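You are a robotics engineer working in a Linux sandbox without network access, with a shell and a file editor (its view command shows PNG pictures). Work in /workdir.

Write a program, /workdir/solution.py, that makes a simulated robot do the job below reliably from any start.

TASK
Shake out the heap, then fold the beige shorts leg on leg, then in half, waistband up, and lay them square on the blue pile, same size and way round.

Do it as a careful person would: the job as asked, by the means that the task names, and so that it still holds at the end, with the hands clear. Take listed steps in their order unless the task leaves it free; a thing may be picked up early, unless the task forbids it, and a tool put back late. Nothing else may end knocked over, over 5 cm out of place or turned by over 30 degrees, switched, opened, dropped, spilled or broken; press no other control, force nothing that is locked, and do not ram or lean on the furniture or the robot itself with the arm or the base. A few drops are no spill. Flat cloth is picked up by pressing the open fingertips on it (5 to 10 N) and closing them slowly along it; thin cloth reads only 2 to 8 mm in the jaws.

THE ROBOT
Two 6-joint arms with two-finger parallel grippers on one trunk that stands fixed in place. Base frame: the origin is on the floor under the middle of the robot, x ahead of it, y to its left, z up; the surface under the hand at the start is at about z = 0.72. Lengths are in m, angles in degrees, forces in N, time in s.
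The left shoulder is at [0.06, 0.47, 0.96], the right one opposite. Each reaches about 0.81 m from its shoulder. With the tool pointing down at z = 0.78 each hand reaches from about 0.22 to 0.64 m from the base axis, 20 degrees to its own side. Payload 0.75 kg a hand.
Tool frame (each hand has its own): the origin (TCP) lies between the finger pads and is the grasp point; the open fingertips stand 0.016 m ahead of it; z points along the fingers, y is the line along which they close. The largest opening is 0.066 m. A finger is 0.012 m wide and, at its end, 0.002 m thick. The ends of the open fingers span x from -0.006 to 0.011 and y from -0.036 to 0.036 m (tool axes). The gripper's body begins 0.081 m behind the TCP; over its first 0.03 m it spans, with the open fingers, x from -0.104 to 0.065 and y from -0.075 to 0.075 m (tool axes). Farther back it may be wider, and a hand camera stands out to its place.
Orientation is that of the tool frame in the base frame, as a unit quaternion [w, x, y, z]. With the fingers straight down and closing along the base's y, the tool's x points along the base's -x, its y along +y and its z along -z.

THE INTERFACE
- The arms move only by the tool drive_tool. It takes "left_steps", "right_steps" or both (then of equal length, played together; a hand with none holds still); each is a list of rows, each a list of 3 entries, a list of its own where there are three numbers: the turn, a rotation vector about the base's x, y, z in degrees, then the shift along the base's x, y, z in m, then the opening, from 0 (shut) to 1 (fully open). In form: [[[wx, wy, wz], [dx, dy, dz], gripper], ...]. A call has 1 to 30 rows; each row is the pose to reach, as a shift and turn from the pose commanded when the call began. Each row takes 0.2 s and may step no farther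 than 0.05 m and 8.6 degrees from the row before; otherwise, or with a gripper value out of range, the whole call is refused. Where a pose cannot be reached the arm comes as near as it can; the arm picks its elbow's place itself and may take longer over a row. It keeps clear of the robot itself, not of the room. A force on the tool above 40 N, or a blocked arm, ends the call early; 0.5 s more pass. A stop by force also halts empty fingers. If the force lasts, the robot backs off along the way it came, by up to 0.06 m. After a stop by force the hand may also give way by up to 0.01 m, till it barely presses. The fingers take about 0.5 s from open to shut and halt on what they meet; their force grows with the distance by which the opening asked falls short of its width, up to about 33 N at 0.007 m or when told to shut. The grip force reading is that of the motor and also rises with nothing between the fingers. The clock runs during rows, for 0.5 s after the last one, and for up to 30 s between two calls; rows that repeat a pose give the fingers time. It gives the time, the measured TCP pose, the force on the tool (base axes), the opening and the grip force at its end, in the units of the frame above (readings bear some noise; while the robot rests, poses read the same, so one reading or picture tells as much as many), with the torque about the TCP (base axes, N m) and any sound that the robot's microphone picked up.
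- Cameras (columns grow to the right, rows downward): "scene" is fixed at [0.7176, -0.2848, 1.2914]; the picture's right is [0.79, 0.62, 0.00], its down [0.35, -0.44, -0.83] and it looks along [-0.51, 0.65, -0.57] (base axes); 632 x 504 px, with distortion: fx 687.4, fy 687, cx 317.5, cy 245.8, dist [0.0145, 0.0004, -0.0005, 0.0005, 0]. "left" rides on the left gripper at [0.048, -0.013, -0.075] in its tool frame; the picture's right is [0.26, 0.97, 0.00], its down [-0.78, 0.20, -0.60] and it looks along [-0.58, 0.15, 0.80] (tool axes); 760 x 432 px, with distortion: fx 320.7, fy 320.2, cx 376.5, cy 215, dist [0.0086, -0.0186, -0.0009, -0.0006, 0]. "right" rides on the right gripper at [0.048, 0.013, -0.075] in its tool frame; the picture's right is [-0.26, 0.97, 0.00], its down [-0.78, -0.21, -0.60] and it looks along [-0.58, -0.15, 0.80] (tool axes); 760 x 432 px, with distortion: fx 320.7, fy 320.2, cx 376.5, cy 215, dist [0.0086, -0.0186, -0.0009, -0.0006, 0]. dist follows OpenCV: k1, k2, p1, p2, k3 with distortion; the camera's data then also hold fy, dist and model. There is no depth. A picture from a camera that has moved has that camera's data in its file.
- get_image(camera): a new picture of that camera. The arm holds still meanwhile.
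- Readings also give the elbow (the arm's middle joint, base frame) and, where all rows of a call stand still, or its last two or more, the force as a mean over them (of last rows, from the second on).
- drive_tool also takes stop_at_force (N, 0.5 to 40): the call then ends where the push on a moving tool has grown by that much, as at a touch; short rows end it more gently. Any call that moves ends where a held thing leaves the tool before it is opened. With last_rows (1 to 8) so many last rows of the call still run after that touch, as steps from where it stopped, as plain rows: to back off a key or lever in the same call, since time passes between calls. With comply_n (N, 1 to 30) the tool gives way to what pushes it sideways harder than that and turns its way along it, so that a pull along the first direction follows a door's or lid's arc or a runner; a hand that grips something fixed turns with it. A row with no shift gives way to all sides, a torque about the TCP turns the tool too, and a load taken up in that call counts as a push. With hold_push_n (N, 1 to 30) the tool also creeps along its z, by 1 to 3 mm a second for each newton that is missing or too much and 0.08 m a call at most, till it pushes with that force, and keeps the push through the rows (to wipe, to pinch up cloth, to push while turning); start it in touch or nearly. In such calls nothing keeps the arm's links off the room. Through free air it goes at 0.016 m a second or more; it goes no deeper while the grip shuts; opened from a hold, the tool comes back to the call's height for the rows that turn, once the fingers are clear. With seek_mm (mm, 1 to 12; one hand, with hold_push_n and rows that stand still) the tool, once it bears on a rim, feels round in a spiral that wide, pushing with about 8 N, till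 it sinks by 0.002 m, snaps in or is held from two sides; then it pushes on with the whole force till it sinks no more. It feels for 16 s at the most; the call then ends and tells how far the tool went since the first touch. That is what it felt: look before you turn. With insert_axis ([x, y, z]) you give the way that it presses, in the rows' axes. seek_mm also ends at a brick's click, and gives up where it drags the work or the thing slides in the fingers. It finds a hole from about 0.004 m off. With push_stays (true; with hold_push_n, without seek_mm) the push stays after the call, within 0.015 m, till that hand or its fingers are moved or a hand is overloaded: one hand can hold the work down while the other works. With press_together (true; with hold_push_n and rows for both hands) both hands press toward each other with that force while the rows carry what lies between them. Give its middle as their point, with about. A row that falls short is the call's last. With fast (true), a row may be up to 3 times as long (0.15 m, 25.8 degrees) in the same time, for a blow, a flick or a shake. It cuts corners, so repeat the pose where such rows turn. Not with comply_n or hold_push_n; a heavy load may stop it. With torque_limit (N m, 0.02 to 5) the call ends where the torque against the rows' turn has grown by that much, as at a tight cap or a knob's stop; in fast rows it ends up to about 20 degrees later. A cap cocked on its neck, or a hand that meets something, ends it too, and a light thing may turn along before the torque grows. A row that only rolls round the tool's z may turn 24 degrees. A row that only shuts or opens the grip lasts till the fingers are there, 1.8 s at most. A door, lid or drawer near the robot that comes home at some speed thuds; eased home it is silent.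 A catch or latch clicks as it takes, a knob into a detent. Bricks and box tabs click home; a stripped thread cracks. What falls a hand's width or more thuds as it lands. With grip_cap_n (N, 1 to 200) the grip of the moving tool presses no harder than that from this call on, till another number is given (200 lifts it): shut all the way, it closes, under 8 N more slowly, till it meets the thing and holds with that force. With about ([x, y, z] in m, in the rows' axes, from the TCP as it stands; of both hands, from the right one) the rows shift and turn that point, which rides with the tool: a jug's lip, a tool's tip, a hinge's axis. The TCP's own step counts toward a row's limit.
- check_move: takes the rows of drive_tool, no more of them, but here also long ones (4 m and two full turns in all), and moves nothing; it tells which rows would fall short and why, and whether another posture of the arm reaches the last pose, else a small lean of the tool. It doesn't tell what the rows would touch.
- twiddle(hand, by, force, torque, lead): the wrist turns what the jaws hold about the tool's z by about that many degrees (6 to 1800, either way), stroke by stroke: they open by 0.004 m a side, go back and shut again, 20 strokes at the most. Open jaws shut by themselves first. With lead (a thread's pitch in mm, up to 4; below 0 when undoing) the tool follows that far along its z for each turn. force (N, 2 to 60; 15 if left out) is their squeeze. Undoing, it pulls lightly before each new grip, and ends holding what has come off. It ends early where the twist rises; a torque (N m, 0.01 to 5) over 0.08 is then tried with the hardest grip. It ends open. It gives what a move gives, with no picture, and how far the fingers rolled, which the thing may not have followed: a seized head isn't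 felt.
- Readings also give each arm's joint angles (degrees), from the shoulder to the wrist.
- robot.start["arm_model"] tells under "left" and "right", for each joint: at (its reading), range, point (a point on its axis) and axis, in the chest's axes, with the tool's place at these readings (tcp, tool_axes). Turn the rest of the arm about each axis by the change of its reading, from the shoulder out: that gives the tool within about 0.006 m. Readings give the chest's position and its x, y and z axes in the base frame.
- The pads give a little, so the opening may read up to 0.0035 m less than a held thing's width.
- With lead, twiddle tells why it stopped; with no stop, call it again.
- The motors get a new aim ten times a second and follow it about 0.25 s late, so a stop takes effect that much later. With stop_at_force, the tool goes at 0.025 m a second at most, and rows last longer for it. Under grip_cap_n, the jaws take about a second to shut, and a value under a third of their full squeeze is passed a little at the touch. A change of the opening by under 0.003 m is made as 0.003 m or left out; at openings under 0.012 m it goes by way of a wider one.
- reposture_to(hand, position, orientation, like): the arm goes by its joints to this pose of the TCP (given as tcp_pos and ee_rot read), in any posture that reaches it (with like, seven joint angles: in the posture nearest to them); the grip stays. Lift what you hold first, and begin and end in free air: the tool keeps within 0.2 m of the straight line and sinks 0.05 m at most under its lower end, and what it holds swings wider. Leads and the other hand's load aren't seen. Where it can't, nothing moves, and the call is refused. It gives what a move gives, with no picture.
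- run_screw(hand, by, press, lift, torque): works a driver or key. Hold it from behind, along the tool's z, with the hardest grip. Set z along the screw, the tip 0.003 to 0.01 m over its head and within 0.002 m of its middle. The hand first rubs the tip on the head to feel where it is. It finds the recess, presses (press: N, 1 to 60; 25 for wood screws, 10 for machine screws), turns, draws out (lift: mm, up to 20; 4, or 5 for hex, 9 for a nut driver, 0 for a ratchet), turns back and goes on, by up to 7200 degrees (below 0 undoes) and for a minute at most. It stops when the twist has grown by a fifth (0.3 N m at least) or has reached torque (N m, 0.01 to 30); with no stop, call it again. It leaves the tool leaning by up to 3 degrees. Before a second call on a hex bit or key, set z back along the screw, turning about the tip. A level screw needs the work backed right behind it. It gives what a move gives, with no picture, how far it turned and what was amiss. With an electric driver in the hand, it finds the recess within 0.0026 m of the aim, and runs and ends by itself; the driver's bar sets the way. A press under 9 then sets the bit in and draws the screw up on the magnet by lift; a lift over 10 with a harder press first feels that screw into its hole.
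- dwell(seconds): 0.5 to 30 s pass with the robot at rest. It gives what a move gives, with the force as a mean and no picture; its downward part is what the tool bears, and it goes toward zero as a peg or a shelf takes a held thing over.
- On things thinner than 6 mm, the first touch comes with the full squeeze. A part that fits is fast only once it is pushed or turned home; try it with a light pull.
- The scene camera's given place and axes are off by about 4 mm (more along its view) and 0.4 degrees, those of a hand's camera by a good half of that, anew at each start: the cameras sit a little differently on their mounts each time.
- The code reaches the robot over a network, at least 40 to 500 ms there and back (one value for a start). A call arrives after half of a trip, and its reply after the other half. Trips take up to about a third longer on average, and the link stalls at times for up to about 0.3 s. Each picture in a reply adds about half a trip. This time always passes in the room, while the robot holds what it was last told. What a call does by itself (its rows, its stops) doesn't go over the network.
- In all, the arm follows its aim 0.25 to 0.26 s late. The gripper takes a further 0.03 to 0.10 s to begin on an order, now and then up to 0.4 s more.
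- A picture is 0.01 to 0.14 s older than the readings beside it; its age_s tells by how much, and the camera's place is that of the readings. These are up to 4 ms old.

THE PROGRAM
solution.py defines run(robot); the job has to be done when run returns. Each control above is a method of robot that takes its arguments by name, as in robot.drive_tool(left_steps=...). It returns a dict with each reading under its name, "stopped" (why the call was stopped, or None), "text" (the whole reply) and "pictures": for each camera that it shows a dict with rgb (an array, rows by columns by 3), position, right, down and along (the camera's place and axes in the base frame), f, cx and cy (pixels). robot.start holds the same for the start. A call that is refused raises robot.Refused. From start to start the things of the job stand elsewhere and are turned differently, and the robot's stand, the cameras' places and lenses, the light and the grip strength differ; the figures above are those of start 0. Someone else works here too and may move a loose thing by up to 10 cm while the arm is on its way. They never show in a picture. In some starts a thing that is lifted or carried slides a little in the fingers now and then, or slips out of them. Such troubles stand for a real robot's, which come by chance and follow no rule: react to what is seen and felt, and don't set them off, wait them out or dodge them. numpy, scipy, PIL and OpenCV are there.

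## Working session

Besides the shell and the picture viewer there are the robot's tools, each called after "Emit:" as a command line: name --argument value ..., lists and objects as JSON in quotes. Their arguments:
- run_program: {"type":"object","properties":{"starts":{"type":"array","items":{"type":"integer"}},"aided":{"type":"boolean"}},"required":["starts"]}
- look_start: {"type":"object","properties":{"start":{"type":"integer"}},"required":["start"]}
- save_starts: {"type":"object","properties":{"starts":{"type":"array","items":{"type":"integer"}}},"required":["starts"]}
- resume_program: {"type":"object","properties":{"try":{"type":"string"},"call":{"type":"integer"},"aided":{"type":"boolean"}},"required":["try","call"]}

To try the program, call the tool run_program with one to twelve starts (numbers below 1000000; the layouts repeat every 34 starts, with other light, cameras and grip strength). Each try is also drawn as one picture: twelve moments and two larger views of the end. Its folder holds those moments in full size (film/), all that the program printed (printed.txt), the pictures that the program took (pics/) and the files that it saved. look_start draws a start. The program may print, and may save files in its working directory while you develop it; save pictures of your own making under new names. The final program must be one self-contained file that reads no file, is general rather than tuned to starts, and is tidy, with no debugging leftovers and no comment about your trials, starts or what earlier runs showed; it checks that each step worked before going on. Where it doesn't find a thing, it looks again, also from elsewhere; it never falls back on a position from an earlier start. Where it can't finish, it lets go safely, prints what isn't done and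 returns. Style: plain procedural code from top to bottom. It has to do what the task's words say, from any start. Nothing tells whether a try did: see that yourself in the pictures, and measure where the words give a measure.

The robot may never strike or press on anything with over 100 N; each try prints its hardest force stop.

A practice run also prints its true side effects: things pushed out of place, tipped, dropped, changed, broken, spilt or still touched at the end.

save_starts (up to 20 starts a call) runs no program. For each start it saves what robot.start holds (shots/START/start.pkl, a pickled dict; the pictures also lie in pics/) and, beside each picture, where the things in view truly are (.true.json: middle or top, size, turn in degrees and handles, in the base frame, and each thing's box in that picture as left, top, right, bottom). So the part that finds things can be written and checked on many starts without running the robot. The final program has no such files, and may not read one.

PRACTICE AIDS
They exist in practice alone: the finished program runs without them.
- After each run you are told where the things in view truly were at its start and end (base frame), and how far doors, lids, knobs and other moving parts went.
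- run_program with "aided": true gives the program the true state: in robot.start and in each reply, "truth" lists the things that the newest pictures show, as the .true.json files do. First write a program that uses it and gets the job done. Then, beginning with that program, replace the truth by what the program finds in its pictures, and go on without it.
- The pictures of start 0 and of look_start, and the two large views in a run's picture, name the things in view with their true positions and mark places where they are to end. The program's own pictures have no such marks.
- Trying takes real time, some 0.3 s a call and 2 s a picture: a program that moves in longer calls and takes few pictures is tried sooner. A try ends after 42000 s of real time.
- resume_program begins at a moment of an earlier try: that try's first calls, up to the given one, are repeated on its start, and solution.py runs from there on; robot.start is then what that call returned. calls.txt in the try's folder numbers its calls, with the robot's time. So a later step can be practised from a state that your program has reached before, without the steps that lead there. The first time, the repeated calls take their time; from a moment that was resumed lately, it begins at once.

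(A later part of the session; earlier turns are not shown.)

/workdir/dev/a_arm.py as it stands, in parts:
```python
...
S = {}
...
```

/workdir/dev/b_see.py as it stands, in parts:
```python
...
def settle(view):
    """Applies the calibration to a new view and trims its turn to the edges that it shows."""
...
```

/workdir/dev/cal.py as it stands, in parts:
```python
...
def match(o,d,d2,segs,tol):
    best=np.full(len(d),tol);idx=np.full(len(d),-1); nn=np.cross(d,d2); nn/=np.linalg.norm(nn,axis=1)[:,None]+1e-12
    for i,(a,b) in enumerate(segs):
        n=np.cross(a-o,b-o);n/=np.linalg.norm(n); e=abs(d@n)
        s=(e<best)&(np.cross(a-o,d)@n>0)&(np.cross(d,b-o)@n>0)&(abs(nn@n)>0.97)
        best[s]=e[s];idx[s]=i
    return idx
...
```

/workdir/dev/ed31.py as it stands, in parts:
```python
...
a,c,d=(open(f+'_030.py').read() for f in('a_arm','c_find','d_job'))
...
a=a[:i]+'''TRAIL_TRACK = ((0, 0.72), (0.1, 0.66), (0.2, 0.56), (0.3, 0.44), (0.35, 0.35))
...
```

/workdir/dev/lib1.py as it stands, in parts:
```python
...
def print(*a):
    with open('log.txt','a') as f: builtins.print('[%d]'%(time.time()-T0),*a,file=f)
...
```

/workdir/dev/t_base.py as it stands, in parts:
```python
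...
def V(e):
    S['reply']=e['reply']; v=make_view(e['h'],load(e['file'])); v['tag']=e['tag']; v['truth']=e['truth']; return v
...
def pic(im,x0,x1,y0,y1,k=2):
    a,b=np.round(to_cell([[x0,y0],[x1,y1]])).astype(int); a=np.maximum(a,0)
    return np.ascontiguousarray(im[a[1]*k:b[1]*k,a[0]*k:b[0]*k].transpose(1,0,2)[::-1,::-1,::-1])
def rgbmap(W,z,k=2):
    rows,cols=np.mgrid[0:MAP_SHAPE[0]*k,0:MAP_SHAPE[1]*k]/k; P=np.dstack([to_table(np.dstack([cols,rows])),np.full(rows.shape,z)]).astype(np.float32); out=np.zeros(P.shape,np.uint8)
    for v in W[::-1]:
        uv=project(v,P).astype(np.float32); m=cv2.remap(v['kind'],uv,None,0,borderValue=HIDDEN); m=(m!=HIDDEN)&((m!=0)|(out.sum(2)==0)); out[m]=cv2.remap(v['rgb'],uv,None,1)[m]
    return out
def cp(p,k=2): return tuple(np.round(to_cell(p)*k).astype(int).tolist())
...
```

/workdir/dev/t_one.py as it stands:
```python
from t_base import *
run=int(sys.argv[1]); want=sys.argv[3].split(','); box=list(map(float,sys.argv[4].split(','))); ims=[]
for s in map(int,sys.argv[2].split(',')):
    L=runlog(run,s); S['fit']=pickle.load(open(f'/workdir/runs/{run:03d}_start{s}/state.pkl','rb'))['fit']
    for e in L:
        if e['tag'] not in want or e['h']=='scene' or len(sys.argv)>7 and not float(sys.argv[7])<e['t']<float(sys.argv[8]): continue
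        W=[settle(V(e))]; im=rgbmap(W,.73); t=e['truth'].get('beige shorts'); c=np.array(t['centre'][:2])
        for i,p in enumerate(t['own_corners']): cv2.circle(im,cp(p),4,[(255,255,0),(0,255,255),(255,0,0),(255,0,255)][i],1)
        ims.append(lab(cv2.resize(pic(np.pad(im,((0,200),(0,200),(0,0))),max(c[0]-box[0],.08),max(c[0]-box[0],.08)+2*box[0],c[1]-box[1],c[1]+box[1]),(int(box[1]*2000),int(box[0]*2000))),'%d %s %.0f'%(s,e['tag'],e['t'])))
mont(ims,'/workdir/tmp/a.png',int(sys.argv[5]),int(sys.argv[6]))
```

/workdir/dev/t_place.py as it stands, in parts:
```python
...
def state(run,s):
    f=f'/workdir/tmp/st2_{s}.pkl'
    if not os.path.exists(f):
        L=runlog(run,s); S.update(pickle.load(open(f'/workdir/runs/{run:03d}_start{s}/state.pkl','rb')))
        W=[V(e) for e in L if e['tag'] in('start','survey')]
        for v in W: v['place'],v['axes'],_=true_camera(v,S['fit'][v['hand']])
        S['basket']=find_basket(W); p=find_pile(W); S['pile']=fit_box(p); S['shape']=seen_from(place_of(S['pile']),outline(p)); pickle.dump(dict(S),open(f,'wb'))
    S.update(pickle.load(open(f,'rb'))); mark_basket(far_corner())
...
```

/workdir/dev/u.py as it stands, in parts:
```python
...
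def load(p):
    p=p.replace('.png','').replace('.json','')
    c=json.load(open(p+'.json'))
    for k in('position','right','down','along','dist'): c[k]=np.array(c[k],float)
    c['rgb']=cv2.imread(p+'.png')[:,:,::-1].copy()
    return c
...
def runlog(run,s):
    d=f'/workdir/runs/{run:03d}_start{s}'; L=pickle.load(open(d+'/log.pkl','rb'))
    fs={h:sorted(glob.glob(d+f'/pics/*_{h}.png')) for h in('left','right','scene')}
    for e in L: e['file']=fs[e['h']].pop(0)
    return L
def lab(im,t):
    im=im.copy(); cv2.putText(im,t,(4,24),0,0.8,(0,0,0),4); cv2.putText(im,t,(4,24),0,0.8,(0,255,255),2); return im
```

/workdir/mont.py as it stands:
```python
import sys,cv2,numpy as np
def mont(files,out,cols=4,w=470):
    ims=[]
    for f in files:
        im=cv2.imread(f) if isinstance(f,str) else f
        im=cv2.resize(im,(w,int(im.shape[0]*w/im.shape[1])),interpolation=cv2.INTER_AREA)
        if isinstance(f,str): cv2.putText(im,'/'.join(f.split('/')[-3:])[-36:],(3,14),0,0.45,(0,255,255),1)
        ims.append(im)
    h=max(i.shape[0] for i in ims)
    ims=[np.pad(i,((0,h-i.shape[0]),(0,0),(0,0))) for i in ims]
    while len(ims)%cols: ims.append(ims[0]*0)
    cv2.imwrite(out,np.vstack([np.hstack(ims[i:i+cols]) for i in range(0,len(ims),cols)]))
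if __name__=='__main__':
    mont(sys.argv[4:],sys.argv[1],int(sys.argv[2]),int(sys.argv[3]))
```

```bash
cd /workdir/runs; for d in 030_start264 026_start46 026_start72 023_start39 030_start254 028_start217; do echo "== $d"; awk '/\] doubled/{p=1} p{print} /\] folded/{if(p) exit}' $d/log.txt | grep -E '\] (shut|lift|shake|hung|over|span|press)' | sed -E 's/err \[[^]]*\] r \[[^]]*\]//' | cut -c1-110; done
```

```text
== 030_start264
[1312|218.7] press left [0.55, 0.066, 0.744]  Fz 11.9 w 66.0 g 0.1
[1312|218.7] press right [0.345, 0.06, 0.74]  Fz 13.0 w 65.8 g 0.3
[1353|221.8] shut left [0.548, 0.066, 0.744]  Fz 3.1 w 4.6 g 30.4
[1353|221.8] shut right [0.35, 0.061, 0.741]  Fz 4.0 w 8.8 g 29.9
[1371|223.4] lift left [0.54, 0.07, 0.763]  Fz -8.3 w 4.9 g 15.7
[1371|223.4] lift right [0.347, 0.056, 0.764]  Fz -9.7 w 9.0 g 13.0
[1421|228.6] shake left [0.58, 0.163, 1.168]  Fz -11.7 w 4.9 g 15.5
[1421|228.6] shake right [0.494, -0.013, 1.171]  Fz -13.9 w 8.6 g 11.9
[1421|228.6] hung left [0.58, 0.163, 1.168]  Fz -11.7 w 4.9 g 15.5
[1421|228.6] hung right [0.494, -0.013, 1.171]  Fz -13.9 w 8.6 g 11.9
[1421|228.6] span 0.201 0.186
[1458|232.6] over left [0.404, 0.25, 0.754]  Fz -5.5 w 4.9 g 15.4
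[1458|232.6] over right [0.312, 0.067, 0.758]  Fz 4.2 w 8.6 g 12.2
== 026_start46
[4368|235.4] press left [0.574, 0.047, 0.742]  Fz 11.6 w 65.9 g 0.1
[4368|235.4] press right [0.351, 0.042, 0.739]  Fz 12.2 w 65.9 g 0.5
[4478|238.6] shut left [0.569, 0.04, 0.743]  Fz 2.6 w 8.1 g 15.9
[4478|238.6] shut right [0.355, 0.042, 0.739]  Fz 3.4 w 7.8 g 16.1
[4532|240.1] lift left [0.562, 0.047, 0.759]  Fz -9.1 w 6.7 g 12.7
[4532|240.1] lift right [0.351, 0.036, 0.764]  Fz -9.9 w 7.0 g 14.2
[4681|245.2] shake left [0.587, 0.14, 1.161]  Fz -14.6 w 5.6 g 12.6
[4681|245.2] shake right [0.525, -0.065, 1.166]  Fz -11.9 w 6.7 g 13.7
[4683|245.2] hung left [0.587, 0.14, 1.161]  Fz -14.6 w 5.6 g 12.6
[4683|245.2] hung right [0.525, -0.065, 1.166]  Fz -11.9 w 6.7 g 13.7
[4683|245.2] span 0.22 0.205
[4795|249.1] over left [0.396, 0.196, 0.752]  Fz -3.5 w 5.9 g 13.5
[4795|249.1] over right [0.331, -0.018, 0.751]  Fz -5.0 w 6.7 g 13.6
== 026_start72
[2986|171.7] press left [0.571, 0.045, 0.744]  Fz 12.6 w 65.7 g 0.1
[2986|171.7] press right [0.344, 0.042, 0.739]  Fz 13.2 w 65.7 g 0.0
[3088|175.1] shut left [0.565, 0.037, 0.745]  Fz 3.8 w 4.6 g 20.4
[3088|175.1] shut right [0.345, 0.044, 0.74]  Fz 1.8 w 5.3 g 14.3
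[3139|176.8] lift left [0.56, 0.046, 0.763]  Fz -8.8 w 4.6 g 12.4
[3139|176.8] lift right [0.342, 0.037, 0.764]  Fz -9.5 w 4.9 g 10.5
[3382|185.9] press left [0.57, 0.047, 0.744]  Fz 13.7 w 65.7 g 0.0
[3469|189.3] shut left [0.562, 0.037, 0.745]  Fz 4.2 w 6.8 g 10.9
[3522|191.5] lift left [0.557, 0.047, 0.763]  Fz -9.5 w 6.1 g 11.8
[3662|196.6] shake left [0.61, 0.188, 1.167]  Fz -14.6 w 6.1 g 11.6
[3662|196.6] shake right [0.524, -0.018, 1.169]  Fz -9.8 w 4.6 g 10.7
[3666|196.6] hung left [0.61, 0.188, 1.167]  Fz -14.6 w 6.1 g 11.6
[3666|196.6] hung right [0.524, -0.018, 1.169]  Fz -9.8 w 4.6 g 10.7
[3666|196.6] span 0.224 0.214
[3786|200.8] over left [0.425, 0.256, 0.757]  Fz -3.3 w 6.5 g 13.2
[3786|200.8] over right [0.342, 0.048, 0.748]  Fz -4.1 w 4.6 g 10.5
== 023_start39
[3601|223.5] press left [0.516, -0.013, 0.737]  Fz 11.5 w 66.0 g 0.1
[3601|223.5] press right [0.286, -0.009, 0.744]  Fz 8.3 w 66.0 g 0.1
[3732|229.9] shut left [0.511, -0.009, 0.737]  Fz -1.7 w 4.7 g 21.3
[3732|229.9] shut right [0.284, -0.014, 0.744]  Fz -5.2 w 7.0 g 18.5
[3779|231.9] lift left [0.507, -0.006, 0.768]  Fz -8.5 w 5.0 g 13.1
[3779|231.9] lift right [0.283, -0.016, 0.781]  Fz -9.9 w 7.0 g 17.8
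[3868|238.1] shake left [0.572, 0.119, 1.178]  Fz -15.2 w 4.9 g 12.7
[3868|238.1] shake right [0.507, -0.108, 1.174]  Fz -12.7 w 6.4 g 16.5
[3874|238.1] hung left [0.572, 0.119, 1.178]  Fz -15.2 w 4.9 g 12.7
[3874|238.1] hung right [0.507, -0.108, 1.174]  Fz -12.7 w 6.4 g 16.5
[3874|238.1] span 0.236 0.227
[3939|243.1] over left [0.383, 0.176, 0.762]  Fz -8.4 w 4.7 g 12.4
[3939|243.1] over right [0.318, -0.056, 0.765]  Fz 2.9 w 6.5 g 16.6
== 030_start254
[1154|213.9] press left [0.552, 0.074, 0.74]  Fz 13.0 w 66.0 g 0.0
[1154|213.9] press right [0.348, 0.068, 0.744]  Fz 12.1 w 65.8 g 0.0
[1198|217.4] shut left [0.549, 0.069, 0.74]  Fz 5.2 w 6.0 g 22.7
[1198|217.4] shut right [0.353, 0.068, 0.746]  Fz 5.7 w 9.1 g 32.8
[1224|219.4] lift left [0.542, 0.075, 0.76]  Fz -7.6 w 6.2 g 14.2
[1224|219.4] lift right [0.35, 0.063, 0.766]  Fz -9.2 w 9.1 g 13.6
[1289|225.5] shake left [0.628, 0.228, 1.163]  Fz -12.5 w 3.4 g 11.7
[1289|225.5] shake right [0.504, 0.083, 1.16]  Fz -11.4 w 8.3 g 13.0
[1289|225.5] hung left [0.628, 0.228, 1.163]  Fz -12.5 w 3.4 g 11.7
[1289|225.5] hung right [0.504, 0.083, 1.16]  Fz -11.4 w 8.3 g 13.0
[1289|225.5] span 0.199 0.184
[1328|229.7] over left [0.482, 0.351, 0.749]  Fz -4.0 w 3.4 g 11.8
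[1328|229.7] over right [0.353, 0.197, 0.766]  Fz 5.5 w 8.3 g 12.3
== 028_start217
[930|175.4] press left [0.563, 0.064, 0.745]  Fz 12.8 w 65.8 g 0.0
[930|175.4] press right [0.361, 0.062, 0.74]  Fz 12.8 w 66.0 g 0.0
[983|179.4] shut left [0.56, 0.06, 0.746]  Fz 4.9 w 6.1 g 24.2
[983|179.4] shut right [0.37, 0.06, 0.741]  Fz 2.2 w 8.3 g 26.5
[1011|181.0] lift left [0.551, 0.066, 0.762]  Fz -9.1 w 6.1 g 23.9
[1011|181.0] lift right [0.363, 0.055, 0.761]  Fz -10.5 w 8.5 g 13.8
[1070|186.2] shake left [0.618, 0.185, 1.161]  Fz -11.3 w 6.5 g 14.5
[1070|186.2] shake right [0.481, 0.052, 1.161]  Fz -11.2 w 8.3 g 12.5
[1072|186.2] hung left [0.618, 0.185, 1.161]  Fz -11.3 w 6.5 g 14.5
[1072|186.2] hung right [0.481, 0.052, 1.161]  Fz -11.2 w 8.3 g 12.5
[1072|186.2] span 0.194 0.184
[1122|190.3] over left [0.478, 0.322, 0.756]  Fz -0.9 w 6.5 g 14.2
[1122|190.3] over right [0.344, 0.185, 0.751]  Fz 7.8 w 8.3 g 13.6
```

```bash
cd /workdir/runs; ls 030_start264 030_start264/film; cat ../dev/t_base.py; cat ../dev/u.py
```

```text
030_start264:
calls.txt
film
film.png
log.pkl
log.txt
pics
printed.txt
solution.py
state.pkl

030_start264/film:
00_0s.png
01_27s.png
02_54s.png
03_91s.png
04_118s.png
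05_152s.png
06_194s.png
07_241s.png
08_304s.png
09_419s.png
10_518s.png
11_623s.png
import sys,time;sys.path.insert(0,'/workdir/dev')
from u import *
import os
for f in ('a_arm','b_see','c_find'):
    if os.path.exists(f'/workdir/dev/{f}.py'): exec(compile(open(f'/workdir/dev/{f}.py').read(),f'/workdir/dev/{f}.py','exec'))
def note(*a): pass
np.set_printoptions(precision=2,suppress=True,linewidth=220,legacy='1.25')
def V(e):
    S['reply']=e['reply']; v=make_view(e['h'],load(e['file'])); v['tag']=e['tag']; v['truth']=e['truth']; return v
def setup(run,s,fresh=False):
    L=runlog(run,s); f=f'/workdir/tmp/fit_{run}_{s}.pkl'
    if os.path.exists(f) and not fresh: S['fit']=pickle.load(open(f,'rb')); return L
    W=[V(e) for e in L if e['tag'] in('start','survey')]; t=time.time()
    S['fit']={'table':guess_table(W),'scene':np.zeros(6),'left':np.zeros(12),'right':np.zeros(12)}; t0=S['fit']['table'].copy()
    calibrate(W,(0.15,0.08,0.04)); S['fit']['board']=b0=guess_board(W,fit_box(find_pile(W))); calibrate(W,(0.04,0.02))
    b=[e for e in L if e['tag']=='survey'][-1]['truth'].get('pile board'); B=S['fit']['board']
    if b: print(s,'%.1fs'%(time.time()-t),'table',S['fit']['table'].round(3),'init',((t0-S['fit']['table'])[:4]*1000).round(),'board0',((b0[:2]-b['centre'][:2])*1000).round(),'err',((B[:2]-b['centre'][:2])*1000).round(),(B[2:4]*1000).round(),round((B[4]-b['yaw']+45)%90-45,1))
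    pickle.dump(S['fit'],open(f,'wb')); return L
def pic(im,x0,x1,y0,y1,k=2):
    a,b=np.round(to_cell([[x0,y0],[x1,y1]])).astype(int); a=np.maximum(a,0)
    return np.ascontiguousarray(im[a[1]*k:b[1]*k,a[0]*k:b[0]*k].transpose(1,0,2)[::-1,::-1,::-1])
def rgbmap(W,z,k=2):
    rows,cols=np.mgrid[0:MAP_SHAPE[0]*k,0:MAP_SHAPE[1]*k]/k; P=np.dstack([to_table(np.dstack([cols,rows])),np.full(rows.shape,z)]).astype(np.float32); out=np.zeros(P.shape,np.uint8)
    for v in W[::-1]:
        uv=project(v,P).astype(np.float32); m=cv2.remap(v['kind'],uv,None,0,borderValue=HIDDEN); m=(m!=HIDDEN)&((m!=0)|(out.sum(2)==0)); out[m]=cv2.remap(v['rgb'],uv,None,1)[m]
    return out
def cp(p,k=2): return tuple(np.round(to_cell(p)*k).astype(int).tolist())
def poly(im,P,col,k=2,closed=True): cv2.polylines(im,[np.int32(np.round(to_cell(P)*k))],closed,col,1)
import json,cv2,numpy as np,glob,sys
sys.path.insert(0,'/workdir')
from mont import mont
def load(p):
    p=p.replace('.png','').replace('.json','')
    c=json.load(open(p+'.json'))
    for k in('position','right','down','along','dist'): c[k]=np.array(c[k],float)
    c['rgb']=cv2.imread(p+'.png')[:,:,::-1].copy()
    return c
def proj(c,P):
    P=np.asarray(P,float);d=P-c['position']
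    z=np.maximum(d@c['along'],1e-4);x=d@c['right']/z;y=d@c['down']/z
    k1,k2,p1,p2,k3=c['dist'];r=np.minimum(x*x+y*y,2.5);g=1+k1*r+k2*r*r+k3*r**3
    return np.stack([c['cx']+c['f']*(x*g+2*p1*x*y+p2*(r+2*x*x)),c['cy']+c['fy']*(y*g+p1*(r+2*y*y)+2*p2*x*y)],-1)
def unproj(c,uv,z):
    K=np.array([[c['f'],0,c['cx']],[0,c['fy'],c['cy']],[0,0,1]])
    n=cv2.undistortPoints(np.array(uv,float).reshape(-1,1,2),K,c['dist']).reshape(-1,2)
    d=n[:,:1]*c['right']+n[:,1:]*c['down']+c['along']
    return c['position']+d*((z-c['position'][2])/d[:,2])[:,None]
def ortho(c,z=0.72,x0=0.1,x1=1.0,y0=-0.6,y1=1.1,s=0.002,grid=True):
    X,Y=np.meshgrid(np.arange(x1,x0,-s),np.arange(y1,y0,-s),indexing='ij')
    uv=proj(c,np.stack([X,Y,X*0+z],-1)).astype(np.float32)
    im=cv2.remap(c['rgb'][:,:,::-1],uv[...,0],uv[...,1],cv2.INTER_LINEAR)
    if grid:
        for x in np.arange(np.ceil(x0*10),x1*10):
            for y in np.arange(np.ceil(y0*10),y1*10):
                cv2.drawMarker(im,(int(round((y1-y/10)/s)),int(round((x1-x/10)/s))),(0,0,255),0,5)
            cv2.putText(im,'%.1f'%(x/10),(0,int((x1-x/10)/s)),0,0.4,(0,255,255))
        for y in np.arange(np.ceil(y0*10),y1*10): cv2.putText(im,'%.1f'%(y/10),(int((y1-y/10)/s)-8,im.shape[0]-4),0,0.4,(0,255,255))
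    return im
import pickle
def runlog(run,s):
    d=f'/workdir/runs/{run:03d}_start{s}'; L=pickle.load(open(d+'/log.pkl','rb'))
    fs={h:sorted(glob.glob(d+f'/pics/*_{h}.png')) for h in('left','right','scene')}
    for e in L: e['file']=fs[e['h']].pop(0)
    return L
def lab(im,t):
    im=im.copy(); cv2.putText(im,t,(4,24),0,0.8,(0,0,0),4); cv2.putText(im,t,(4,24),0,0.8,(0,255,255),2); return im
```

```bash
cd /workdir/dev; for f in a_arm b_see c_find d_job; do cp $f.py ${f}_031.py; cp ${f}_030.py $f.py; done; python3 t_one.py 30 264,259 doubled,folded 0.25,0.3 3 520 150 280
```

```text
(no output)
```

View /workdir/tmp/a.png

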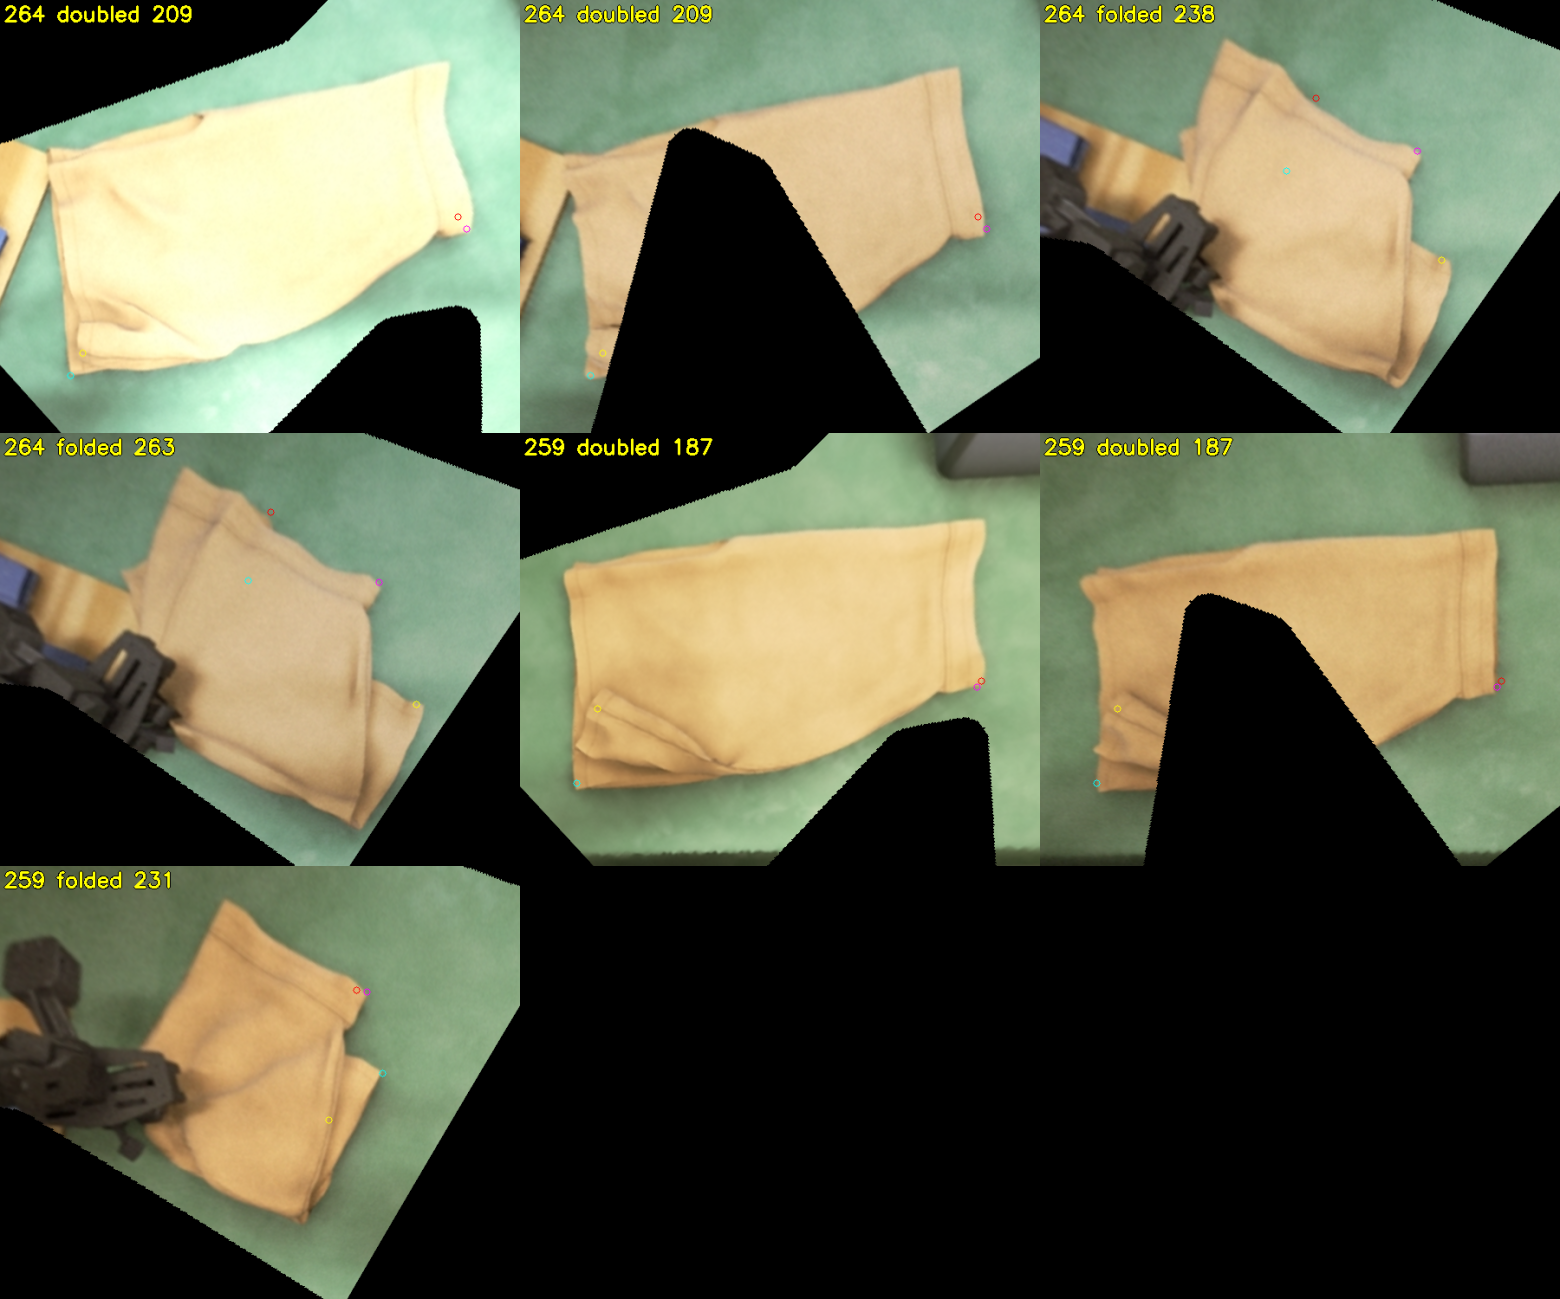

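```bash
cd /workdir/dev; cat t_fan4.py; cat > t_rs.py <<'E'
import re,glob,sys,pickle,numpy as np
# per fan: pass number, which true corner the left hand holds, distance of the other W, result
for d in sorted(sum((glob.glob('/workdir/runs/%s_start*'%r) for r in sys.argv[1].split(',')),[])):
    try: L=open(d+'/log.txt').read().split('\n'); P=pickle.load(open(d+'/log.pkl','rb'))
    except Exception: continue
    ev=[(float(m[1]),m[2],m[3]) for m in (re.match(r'\[\d+\|([\d.]+)\] (\w+) ?(.*)',l) for l in L) if m]
    ps=[t for t,k,r in ev if k=='PASS']+[1e9]; out=[]
    for i in range(1,len(ps)-1):
        F=[e for e in P if e['tag'].startswith('fan') and ps[i]<e['t']<ps[i+1]]
        if not F: out.append('%d:-'%i); continue
        e=F[0]; c=np.array(e['truth']['beige shorts']['own_corners']); dd=np.linalg.norm(c-e['reply']['left_tcp_pos'],axis=1)
        fl=[r.split()[-2:] for t,k,r in ev if k=='flat' and ps[i]<t<ps[i+1]]
        out.append('%d@%d: d%s w%.1f %s'%(i,e['t'],(dd*100).round().astype(int).tolist(),e['reply']['left_width']*1000,fl[:1]))
    if out: print(d.split('/')[-1],' | '.join(out))
E
python3 t_rs.py 025,026,027,028,029,030
```

```text
from t_base import *
ims=[]
for s in map(int,sys.argv[2].split(',')):
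    d='/workdir/runs/%s_start%d'%(sys.argv[1],s); L=runlog(int(sys.argv[1]),s); st=pickle.load(open(d+'/state.pkl','rb')); S.update(st); n=0
    for j,e in enumerate(L):
        if e['tag']=='fan3' and n<8:
            n+=1
            W=[settle(V(e))]; im=rgbmap(W,.728); t=e['truth']['beige shorts']
            for p,col in zip(t['own_corners']+[t['neck']],[(0,0,255),(0,0,255),(255,0,0),(255,0,0),(255,0,255)]): cv2.circle(im,cp(p),7,col,2)
            ims.append(lab(pic(im,.18,.72,-.2,.42),'%d %.0f %s'%(s,e['t'],(e.get('exp') or ('',('',)))[1][0])))
    ims+=[ims[-1]*0]*(8-n)
print(len(ims)); mont(ims,'/workdir/tmp/a.png',8,245)
028_start204 1@399: d[43, 38, 16, 16] w2.2 [] | 2@496: d[20, 16, 22, 32] w2.8 []
028_start205 1@278: d[41, 41, 17, 15] w3.1 [] | 2@359: d[13, 36, 45, 33] w3.1 [['0.472', '0.819']] | 3@489: d[36, 44, 19, 7] w3.7 []
028_start206 1@316: d[35, 24, 2, 30] w3.1 [['0.377', '0.906']]
028_start207 1@364: d[40, 6, 34, 40] w2.2 [['0.437', '0.799']] | 2:-
028_start209 1@256: d[24, 36, 27, 1] w4.0 [['0.394', '0.611']] | 2@387: d[31, 43, 26, 10] w2.3 [] | 3@445: d[44, 34, 1, 27] w3.4 [['0.367', '0.968']]
028_start210 1@195: d[48, 9, 27, 46] w2.5 [] | 2@286: d[38, 35, 7, 17] w3.7 [] | 3@366: d[5, 43, 48, 29] w2.7 [] | 4@486: d[34, 25, 11, 14] w2.9 []
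028_start211 1@360: d[43, 35, 16, 16] w2.1 [['0.41', '0.729']] | 2:-
028_start217 1@276: d[43, 40, 16, 15] w2.6 [] | 2@414: d[8, 42, 47, 29] w3.7 [] | 3@490: d[29, 30, 19, 13] w3.7 []
028_start221 1@361: d[47, 17, 3, 27] w3.7 [['0.356', '0.961']]
028_start224 1@335: d[45, 35, 14, 18] w2.0 [] | 2@416: d[37, 14, 30, 47] w2.0 [['0.381', '0.755']] | 3:-
028_start226 1@370: d[21, 16, 18, 2] w5.4 [['0.367', '0.53']] | 2@475: d[25, 13, 25, 30] w3.6 []
028_start233 1@370: d[40, 21, 20, 41] w2.5 [['0.343', '0.645']] | 2@493: d[35, 32, 11, 25] w4.0 []
029_start0 1@171: d[47, 21, 2, 23] w3.8 [] | 2@352: d[4, 33, 38, 36] w3.8 [] | 3@431: d[40, 5, 32, 37] w3.4 [['0.396', '0.848']] | 4:-
029_start12 1@291: d[42, 26, 13, 21] w2.7 [] | 2@371: d[46, 8, 20, 47] w2.4 [['0.45', '0.876']] | 3@535: d[13, 44, 35, 25] w4.1 []
029_start13 1@186: d[51, 21, 2, 21] w3.9 [] | 2@412: d[1, 28, 46, 35] w3.0 [] | 3@495: d[30, 3, 36, 38] w2.4 [] | 4@578: d[24, 52, 17, 4] w3.9 []
029_start15 1@152: d[47, 18, 3, 30] w2.7 [] | 2@348: d[12, 48, 48, 26] w2.7 [['0.344', '0.614']] | 3@456: d[17, 43, 44, 18] w2.3 [['0.496', '0.649']] | 4@549: d[52, 14, 27, 34] w3.5 []
029_start17 1@333: d[41, 23, 11, 20] w4.0 [] | 2@417: d[14, 16, 24, 31] w2.7 [['0.391', '0.735']] | 3@540: d[1, 25, 38, 30] w3.0 []
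029_start2 1@297: d[39, 27, 13, 19] w2.4 [['0.334', '0.769']] | 2@383: d[4, 2, 22, 25] w3.8 [['0.44', '0.572']] | 3@529: d[14, 37, 25, 3] w4.1 []
029_start3 1@194: d[24, 46, 25, 3] w1.9 [] | 2@287: d[25, 35, 19, 11] w2.9 [] | 3@373: d[43, 13, 30, 43] w3.2 [['0.397', '0.863']] | 4@495: d[6, 44, 50, 22] w2.6 [] | 5@586: d[46, 5, 21, 27] w3.5 []
029_start5 1@359: d[30, 26, 1, 28] w4.6 [['0.373', '0.976']]
029_start6 1@366: d[45, 19, 2, 20] w2.9 [] | 2@464: d[5, 41, 42, 34] w2.6 [] | 3:-
029_start7 1@168: d[23, 43, 19, 2] w3.5 [] | 2@349: d[42, 5, 34, 45] w3.9 [] | 3@477: d[5, 45, 46, 20] w3.9 [] | 4@562: d[48, 5, 5, 29] w2.8 []
029_start8 1@356: d[44, 37, 12, 15] w1.9 [] | 2@477: d[30, 2, 32, 47] w6.5 [] | 3@557: d[2, 43, 35, 35] w3.0 []
029_start9 1@165: d[24, 50, 25, 1] w4.0 [] | 2@368: d[33, 2, 40, 35] w2.6 [] | 3@484: d[5, 48, 45, 27] w2.7 [['0.445', '0.723']] | 4:-
030_start259 1@337: d[31, 26, 16, 17] w6.8 [] | 2@455: d[22, 25, 18, 18] w5.3 [] | 3@560: d[20, 27, 20, 20] w4.6 [] | 4:-
030_start264 1@359: d[23, 25, 23, 14] w3.4 [] | 2@435: d[33, 26, 18, 13] w3.2 [] | 3@496: d[15, 23, 17, 19] w3.6 [] | 4@581: d[22, 26, 17, 13] w3.6 [] | 5:-
```

```bash
cd /workdir/dev; cat > t_fan5.py <<'E'
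from t_base import *
ims=[]
for spec in sys.argv[1].split(','):
    r,s,t0=map(int,spec.split(':'))
    d='/workdir/runs/%03d_start%d'%(r,s); L=runlog(r,s); st=pickle.load(open(d+'/state.pkl','rb')); S.update(st)
    F=[e for e in L if e['tag'].startswith('fan') and e['h']=='right' and t0-2<e['t']<t0+25][:int(sys.argv[2])]
    for e in F:
        W=[settle(V(e))]; im=rgbmap(W,.728); t=e['truth']['beige shorts']
        for p,col in zip(t['own_corners']+[t['neck']],[(0,0,255),(0,0,255),(255,0,0),(255,0,0),(255,0,255)]): cv2.circle(im,cp(p),7,col,2)
        ims.append(lab(pic(im,.15,.75,-.25,.45),'%d:%d %.0f %s'%(r,s,e['t'],e['tag'])))
    ims+=[ims[-1]*0]*(int(sys.argv[2])-len(F))
mont(ims,'/workdir/tmp/a.png',int(sys.argv[3]),int(sys.argv[4]))
E
python3 t_fan5.py 29:0:171,29:13:186,29:15:152,29:3:194,29:7:168,29:9:165,29:6:366,29:5:359,28:206:316,28:221:361 3 6 310
```

```text
(no output)
```

View /workdir/tmp/a.png

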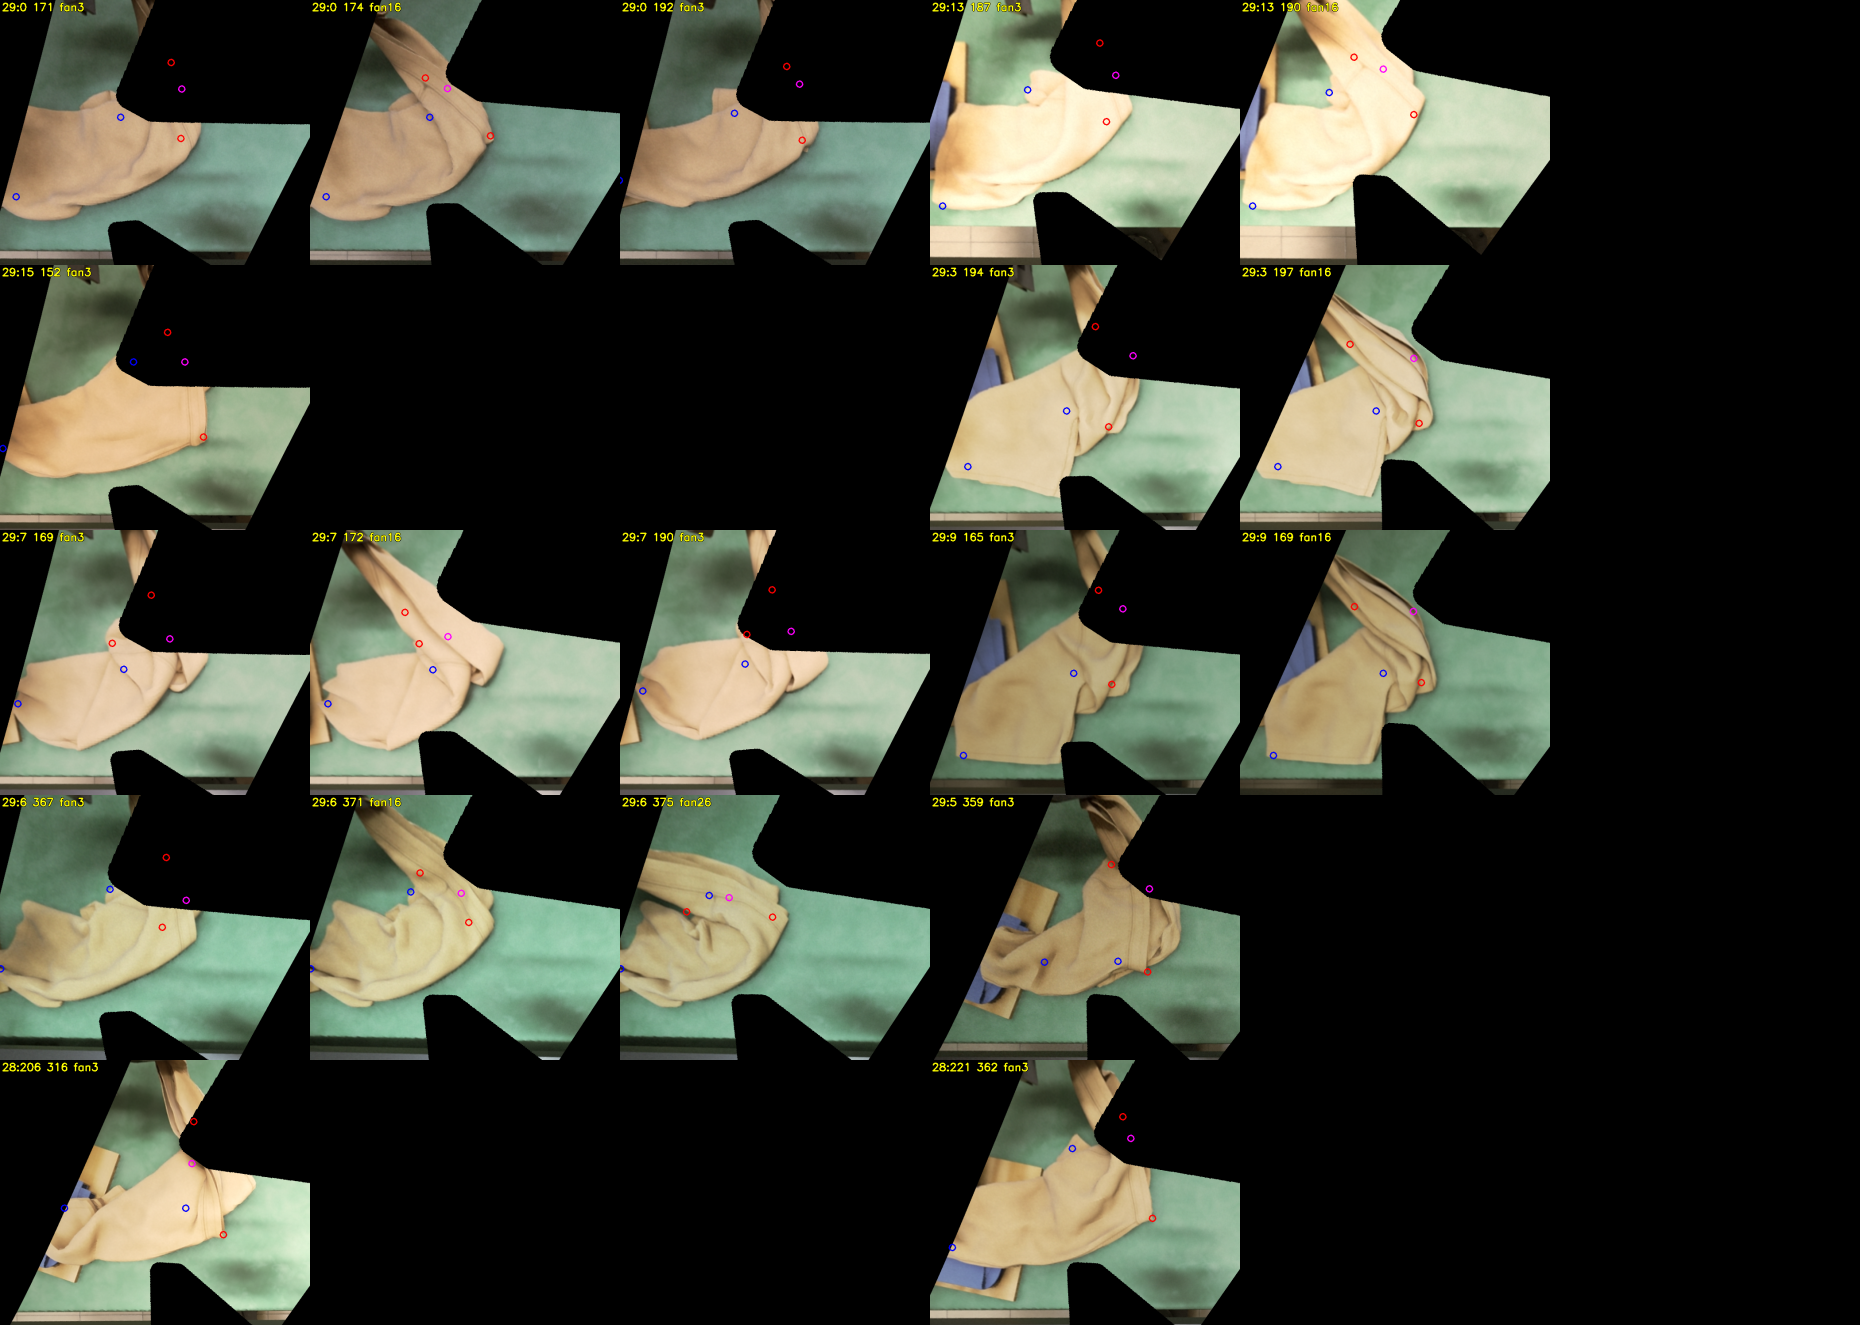

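```bash
cd /workdir/dev; diff a_arm_030.py a_arm_031.py; diff c_find_030.py c_find_031.py; diff d_job_030.py d_job_031.py | grep -v '^<' ; cat e27.py; cat t_trail.py
```

```text
32c32
< WAIST_SPAN, LIFT = 0.365, 0.045
---
> WAIST_SPAN, HEM_SPAN, LIFT = 0.365, 0.58, 0.045
44,46c44,45
< FAN_TRACK = (((-0.033, 0.295), 1.37, 1.5, 0.1), ((-0.043, 0.32), 1.26, 1, 0.08), ((0.06, 0.04), 1.09, 0, 0.07),
<              ((0.1, -0.072), 1.02, 0, 0.06), ((0.2, -0.077), 0.95, 0, 0.05), ((0.275, -0.07), 0.875, 0, 0.04))
< PEELING = (((0.285, 0.03), (-0.01, -0.075), 0.4), ((0.25, 0.16), (0.02, -0.11), 0.43), ((0.16, 0.26), (0.02, -0.11), 0.43))
---
> TRAIL_TRACK = ((0, 0.72), (0.1, 0.66), (0.2, 0.56), (0.3, 0.44), (0.35, 0.35))
> HEM_TRACK = ((-0.02, 0.54, 0.06), (-0.015, 0.48, 0.025), (0.1, 0.385, 0.075), (0.2, 0.27, 0.075), (0.27, 0.17, 0.06), (0.3, 0.09, 0.05))
48c48
<     """The bit of the cloth near point that lies farthest outward, as a list of one corner or of none."""
---
>     """The bit of the cloth within reach of point that lies farthest outward, as a list of one corner or of none."""
50c50
<     near = cells[np.linalg.norm(cells - point, axis=1) < 0.07]
---
>     near = cells[np.linalg.norm(cells - point, axis=1) < 0.25]
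250,252c250,252
---
> def dangle(h, xy, z, step):
>     """Waypoint for a hand while the shorts hang from it alone."""
>     return way(*reach_pose(h, at(xy, z), azimuth(h, xy) - 80 * SIDE[h], 42), step=step, by_joints=True)
291c291
---
>     """Shakes out what the hands still hold and draws it down onto the table."""
303c303
---
>         S['middle'] = within(lane, (0.16, 0))
371,373c371,372
---
> def take_any_corner(spread):
>     """One hand pinches the squarest corner of the cloth that is within reach; gives that hand."""
380,395c379,385
---
>         corners = sorted(find_corners(cloth, bare), key=roundness)[:4] + find_tip(cloth, S['middle'], towards(180 + 70 * attempt))
>         dev_corner(corners, (0, 1, 2, 3))  # DEV
>         bites = ((h, corner_bite(h, corner, facing, 0.016)) for corner in corners for h in HANDS for facing in (180, 0))
>         h, bite = next(((h, bite) for h, bite in bites if bite[2] is not None), (None, None))
>         if bite and pinch({h: bite}, cloth, 0.72, 0):
>             return h
>     return None
398,419c388,395
---
> def take_lowest_corner(h):
>     """The hand h shakes the shorts and trails their lowest corner over the table, where the other hand pinches it."""
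>     lane, other = free_lane(), OTHER[h]
>     lane = np.array([lane[0], 0, np.interp(lane[1], (-0.03, 0.05), (12, 30)) if h == 'left' else -30])
>     S['middle'], here = within(lane, (0.16, 0)), fingertip(h)
>     move({h: [carry(h, here + 0.1 * UP, tool_yaw(h)), dangle(h, lane[:2] + [0.06, 0.07 * SIDE[h]], 1.46, 0.08)],
>           other: [rest_way(other), way()]})
>     if not shake([h], 2):
421,424c397,401
---
>     dev_held('hang', [h])  # DEV
>     move({h: [dangle(h, within(lane, (s, 0)), TABLE + z, 0.05) for s, z in TRAIL_TRACK]})
>     aim = within(lane, (0.07, 0))
>     for attempt in range(3):
>         if not holds([h]):
426,430c403,409
---
>         tag('trail')  # DEV
>         cloth, bare = find_cloth(look({other: aim}, 0.46 - 0.02 * attempt))
>         for corner in find_tip(cloth, lane[:2], -towards(lane[2])) if cloth is not None else ():
>             aim = corner['point']
>             dev_corner([corner], (0, 1))  # DEV
>             in_view = sample(bare, aim - 0.015 * towards(lane[2]))
>             if in_view and pinch({other: corner_bite(other, corner, 0, 0.018, best_lean=28)}, cloth, 0.72):
434a414,428
> def lay_by_hems():
>     """Shakes the shorts upside down by both legs and lays them away from the robot; gives the waistband's ends."""
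>     lane = free_lane()
>     stations = [(at(within(lane, (s, 0)), TABLE + z), lane[2], step, 45) for s, z, step in HEM_TRACK]
>     S['facing'], S['middle'] = {h: -90 * SIDE[h] for h in HANDS}, within(lane, (0.1, 0))
>     if not (carry_between(HEM_SPAN - 0.16, [([0.44, lane[1], 1.12], 0, 0.06, 45)])
>             and carry_between(HEM_SPAN, [([0.38, lane[1], 1.36], lane[2], 0.06, 54)]) and shake(HANDS, 3, 2)):
>         return None
>     dev_held('hems', HANDS)  # DEV
>     if not (carry_between(HEM_SPAN, stations[:4]) and carry_between(HEM_SPAN - 0.18, stations[4:])):
>         return None
>     release(HANDS)
>     return within(lane, [(0.02, 0.19), (0.02, -0.19)])
> 
> 
458c452
---
> def shake_out(spread):
460c454,455
---
>     h = take_any_corner(spread)
>     if not (h and take_lowest_corner(h)):
462c457,458
---
>     release([h])
>     ends = lay_by_hems() if take_lowest_corner(OTHER[h]) else None
475d470
478c473
---
>         if attempt == 3 or covered < (0.8 if attempt else 0.6) or not 0.31 < width < 0.41 or attempt and length < 0.42:
585c580
---
>     S['middle'] = within(place, (-0.06, 0.14))
633c628
---
>     S['middle'] = within(place, (0.13, -0.14))
764a760
>     spread = False
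766c762
---
>         flat, spread = shake_out(spread), True
793c789
---
>     S.update(robot=robot, reply=robot.start, facing={},
DEV_END=600
def variant(v):
    return {'STAGE':(0,0,1,2)[v%4]}
class DevStop(Exception): pass
_record=record
def record(*a):
    _record(*a)
    if S['reply']['time_s']>DEV_END and not globals().get('MOCK'): raise DevStop
def dev_held(what,hands):
    t=snap('scene',what)
    if t:
        P=np.array(t['own_corners']+[t['neck']]); N=['H0','H1','W2','W3','P']; out=[]
        for h in hands:
            dd=np.linalg.norm(P-fingertip(h),axis=1); out.append('%s %s w%.1f'%(h[0],'+'.join('%s:%d'%(N[i],dd[i]*1000) for i in np.argsort(dd)[:2] if dd[i]<.09) or '?',S['reply'][h+'_width']*1000))
        note('HELD',what,*out,'z',((P[:,2]-TABLE)*100).round().astype(int),'WW',float(np.linalg.norm(P[2]-P[3])))
_so=shake_out
def shake_out(spread):
    D['restarts']=D.get('restarts',-1)+1; note('PASS',D['restarts'])
    return _so(spread)
def fold_and_stack():
    spread=False
    for _ in range(2 if globals().get('MOCK') else 99):
        flat,spread=shake_out(spread),True
        note('RESULT',bool(flat))
        if flat and STAGE:
            doubled=fold_legs(*flat)
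            if doubled is not None and STAGE==2 and take_fold_line(doubled):
                lay_in_half()
        put_down()
_run=run
def run(robot):
    try: _run(robot)
    except DevStop: print('dev stop')
from t_base import *
ims=[]; run=int(sys.argv[1]); N=int(sys.argv[3])
for s in map(int,sys.argv[2].split(',')):
    d='/workdir/runs/%03d_start%d'%(run,s); L=runlog(run,s); st=pickle.load(open(d+'/state.pkl','rb')); S.update(st); n=0
    for j,e in enumerate(L):
        if e['tag']=='trail' and L[j-1]['tag']=='hang' and n<N:
            n+=1
            W=[settle(V(e))]; im=rgbmap(W,.728); t=e['truth']['beige shorts']
            for p,col in zip(t['own_corners']+[t['neck']],[(0,0,255),(0,0,255),(255,0,0),(255,0,0),(255,0,255)]):
                if p[2]<.8: cv2.circle(im,cp(p),7,col,2)
            cloth,bare=find_cloth(W); turn=-30 if e['h']=='left' else 30
            if cloth is not None:
                poly(im,outline(cloth),(255,255,0))
                for c in find_tip(cloth,np.array([.31,0]),-towards(turn)): cv2.circle(im,cp(c['point']),3,(255,255,255),-1)
            ims.append(lab(pic(im,.14,.74,-.3,.3),'%d %.0f %s'%(s,e['t'],e['h'][0])))
    ims+=[ims[-1]*0]*(N-n)
mont(ims,'/workdir/tmp/a.png',N,1950//N)
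```

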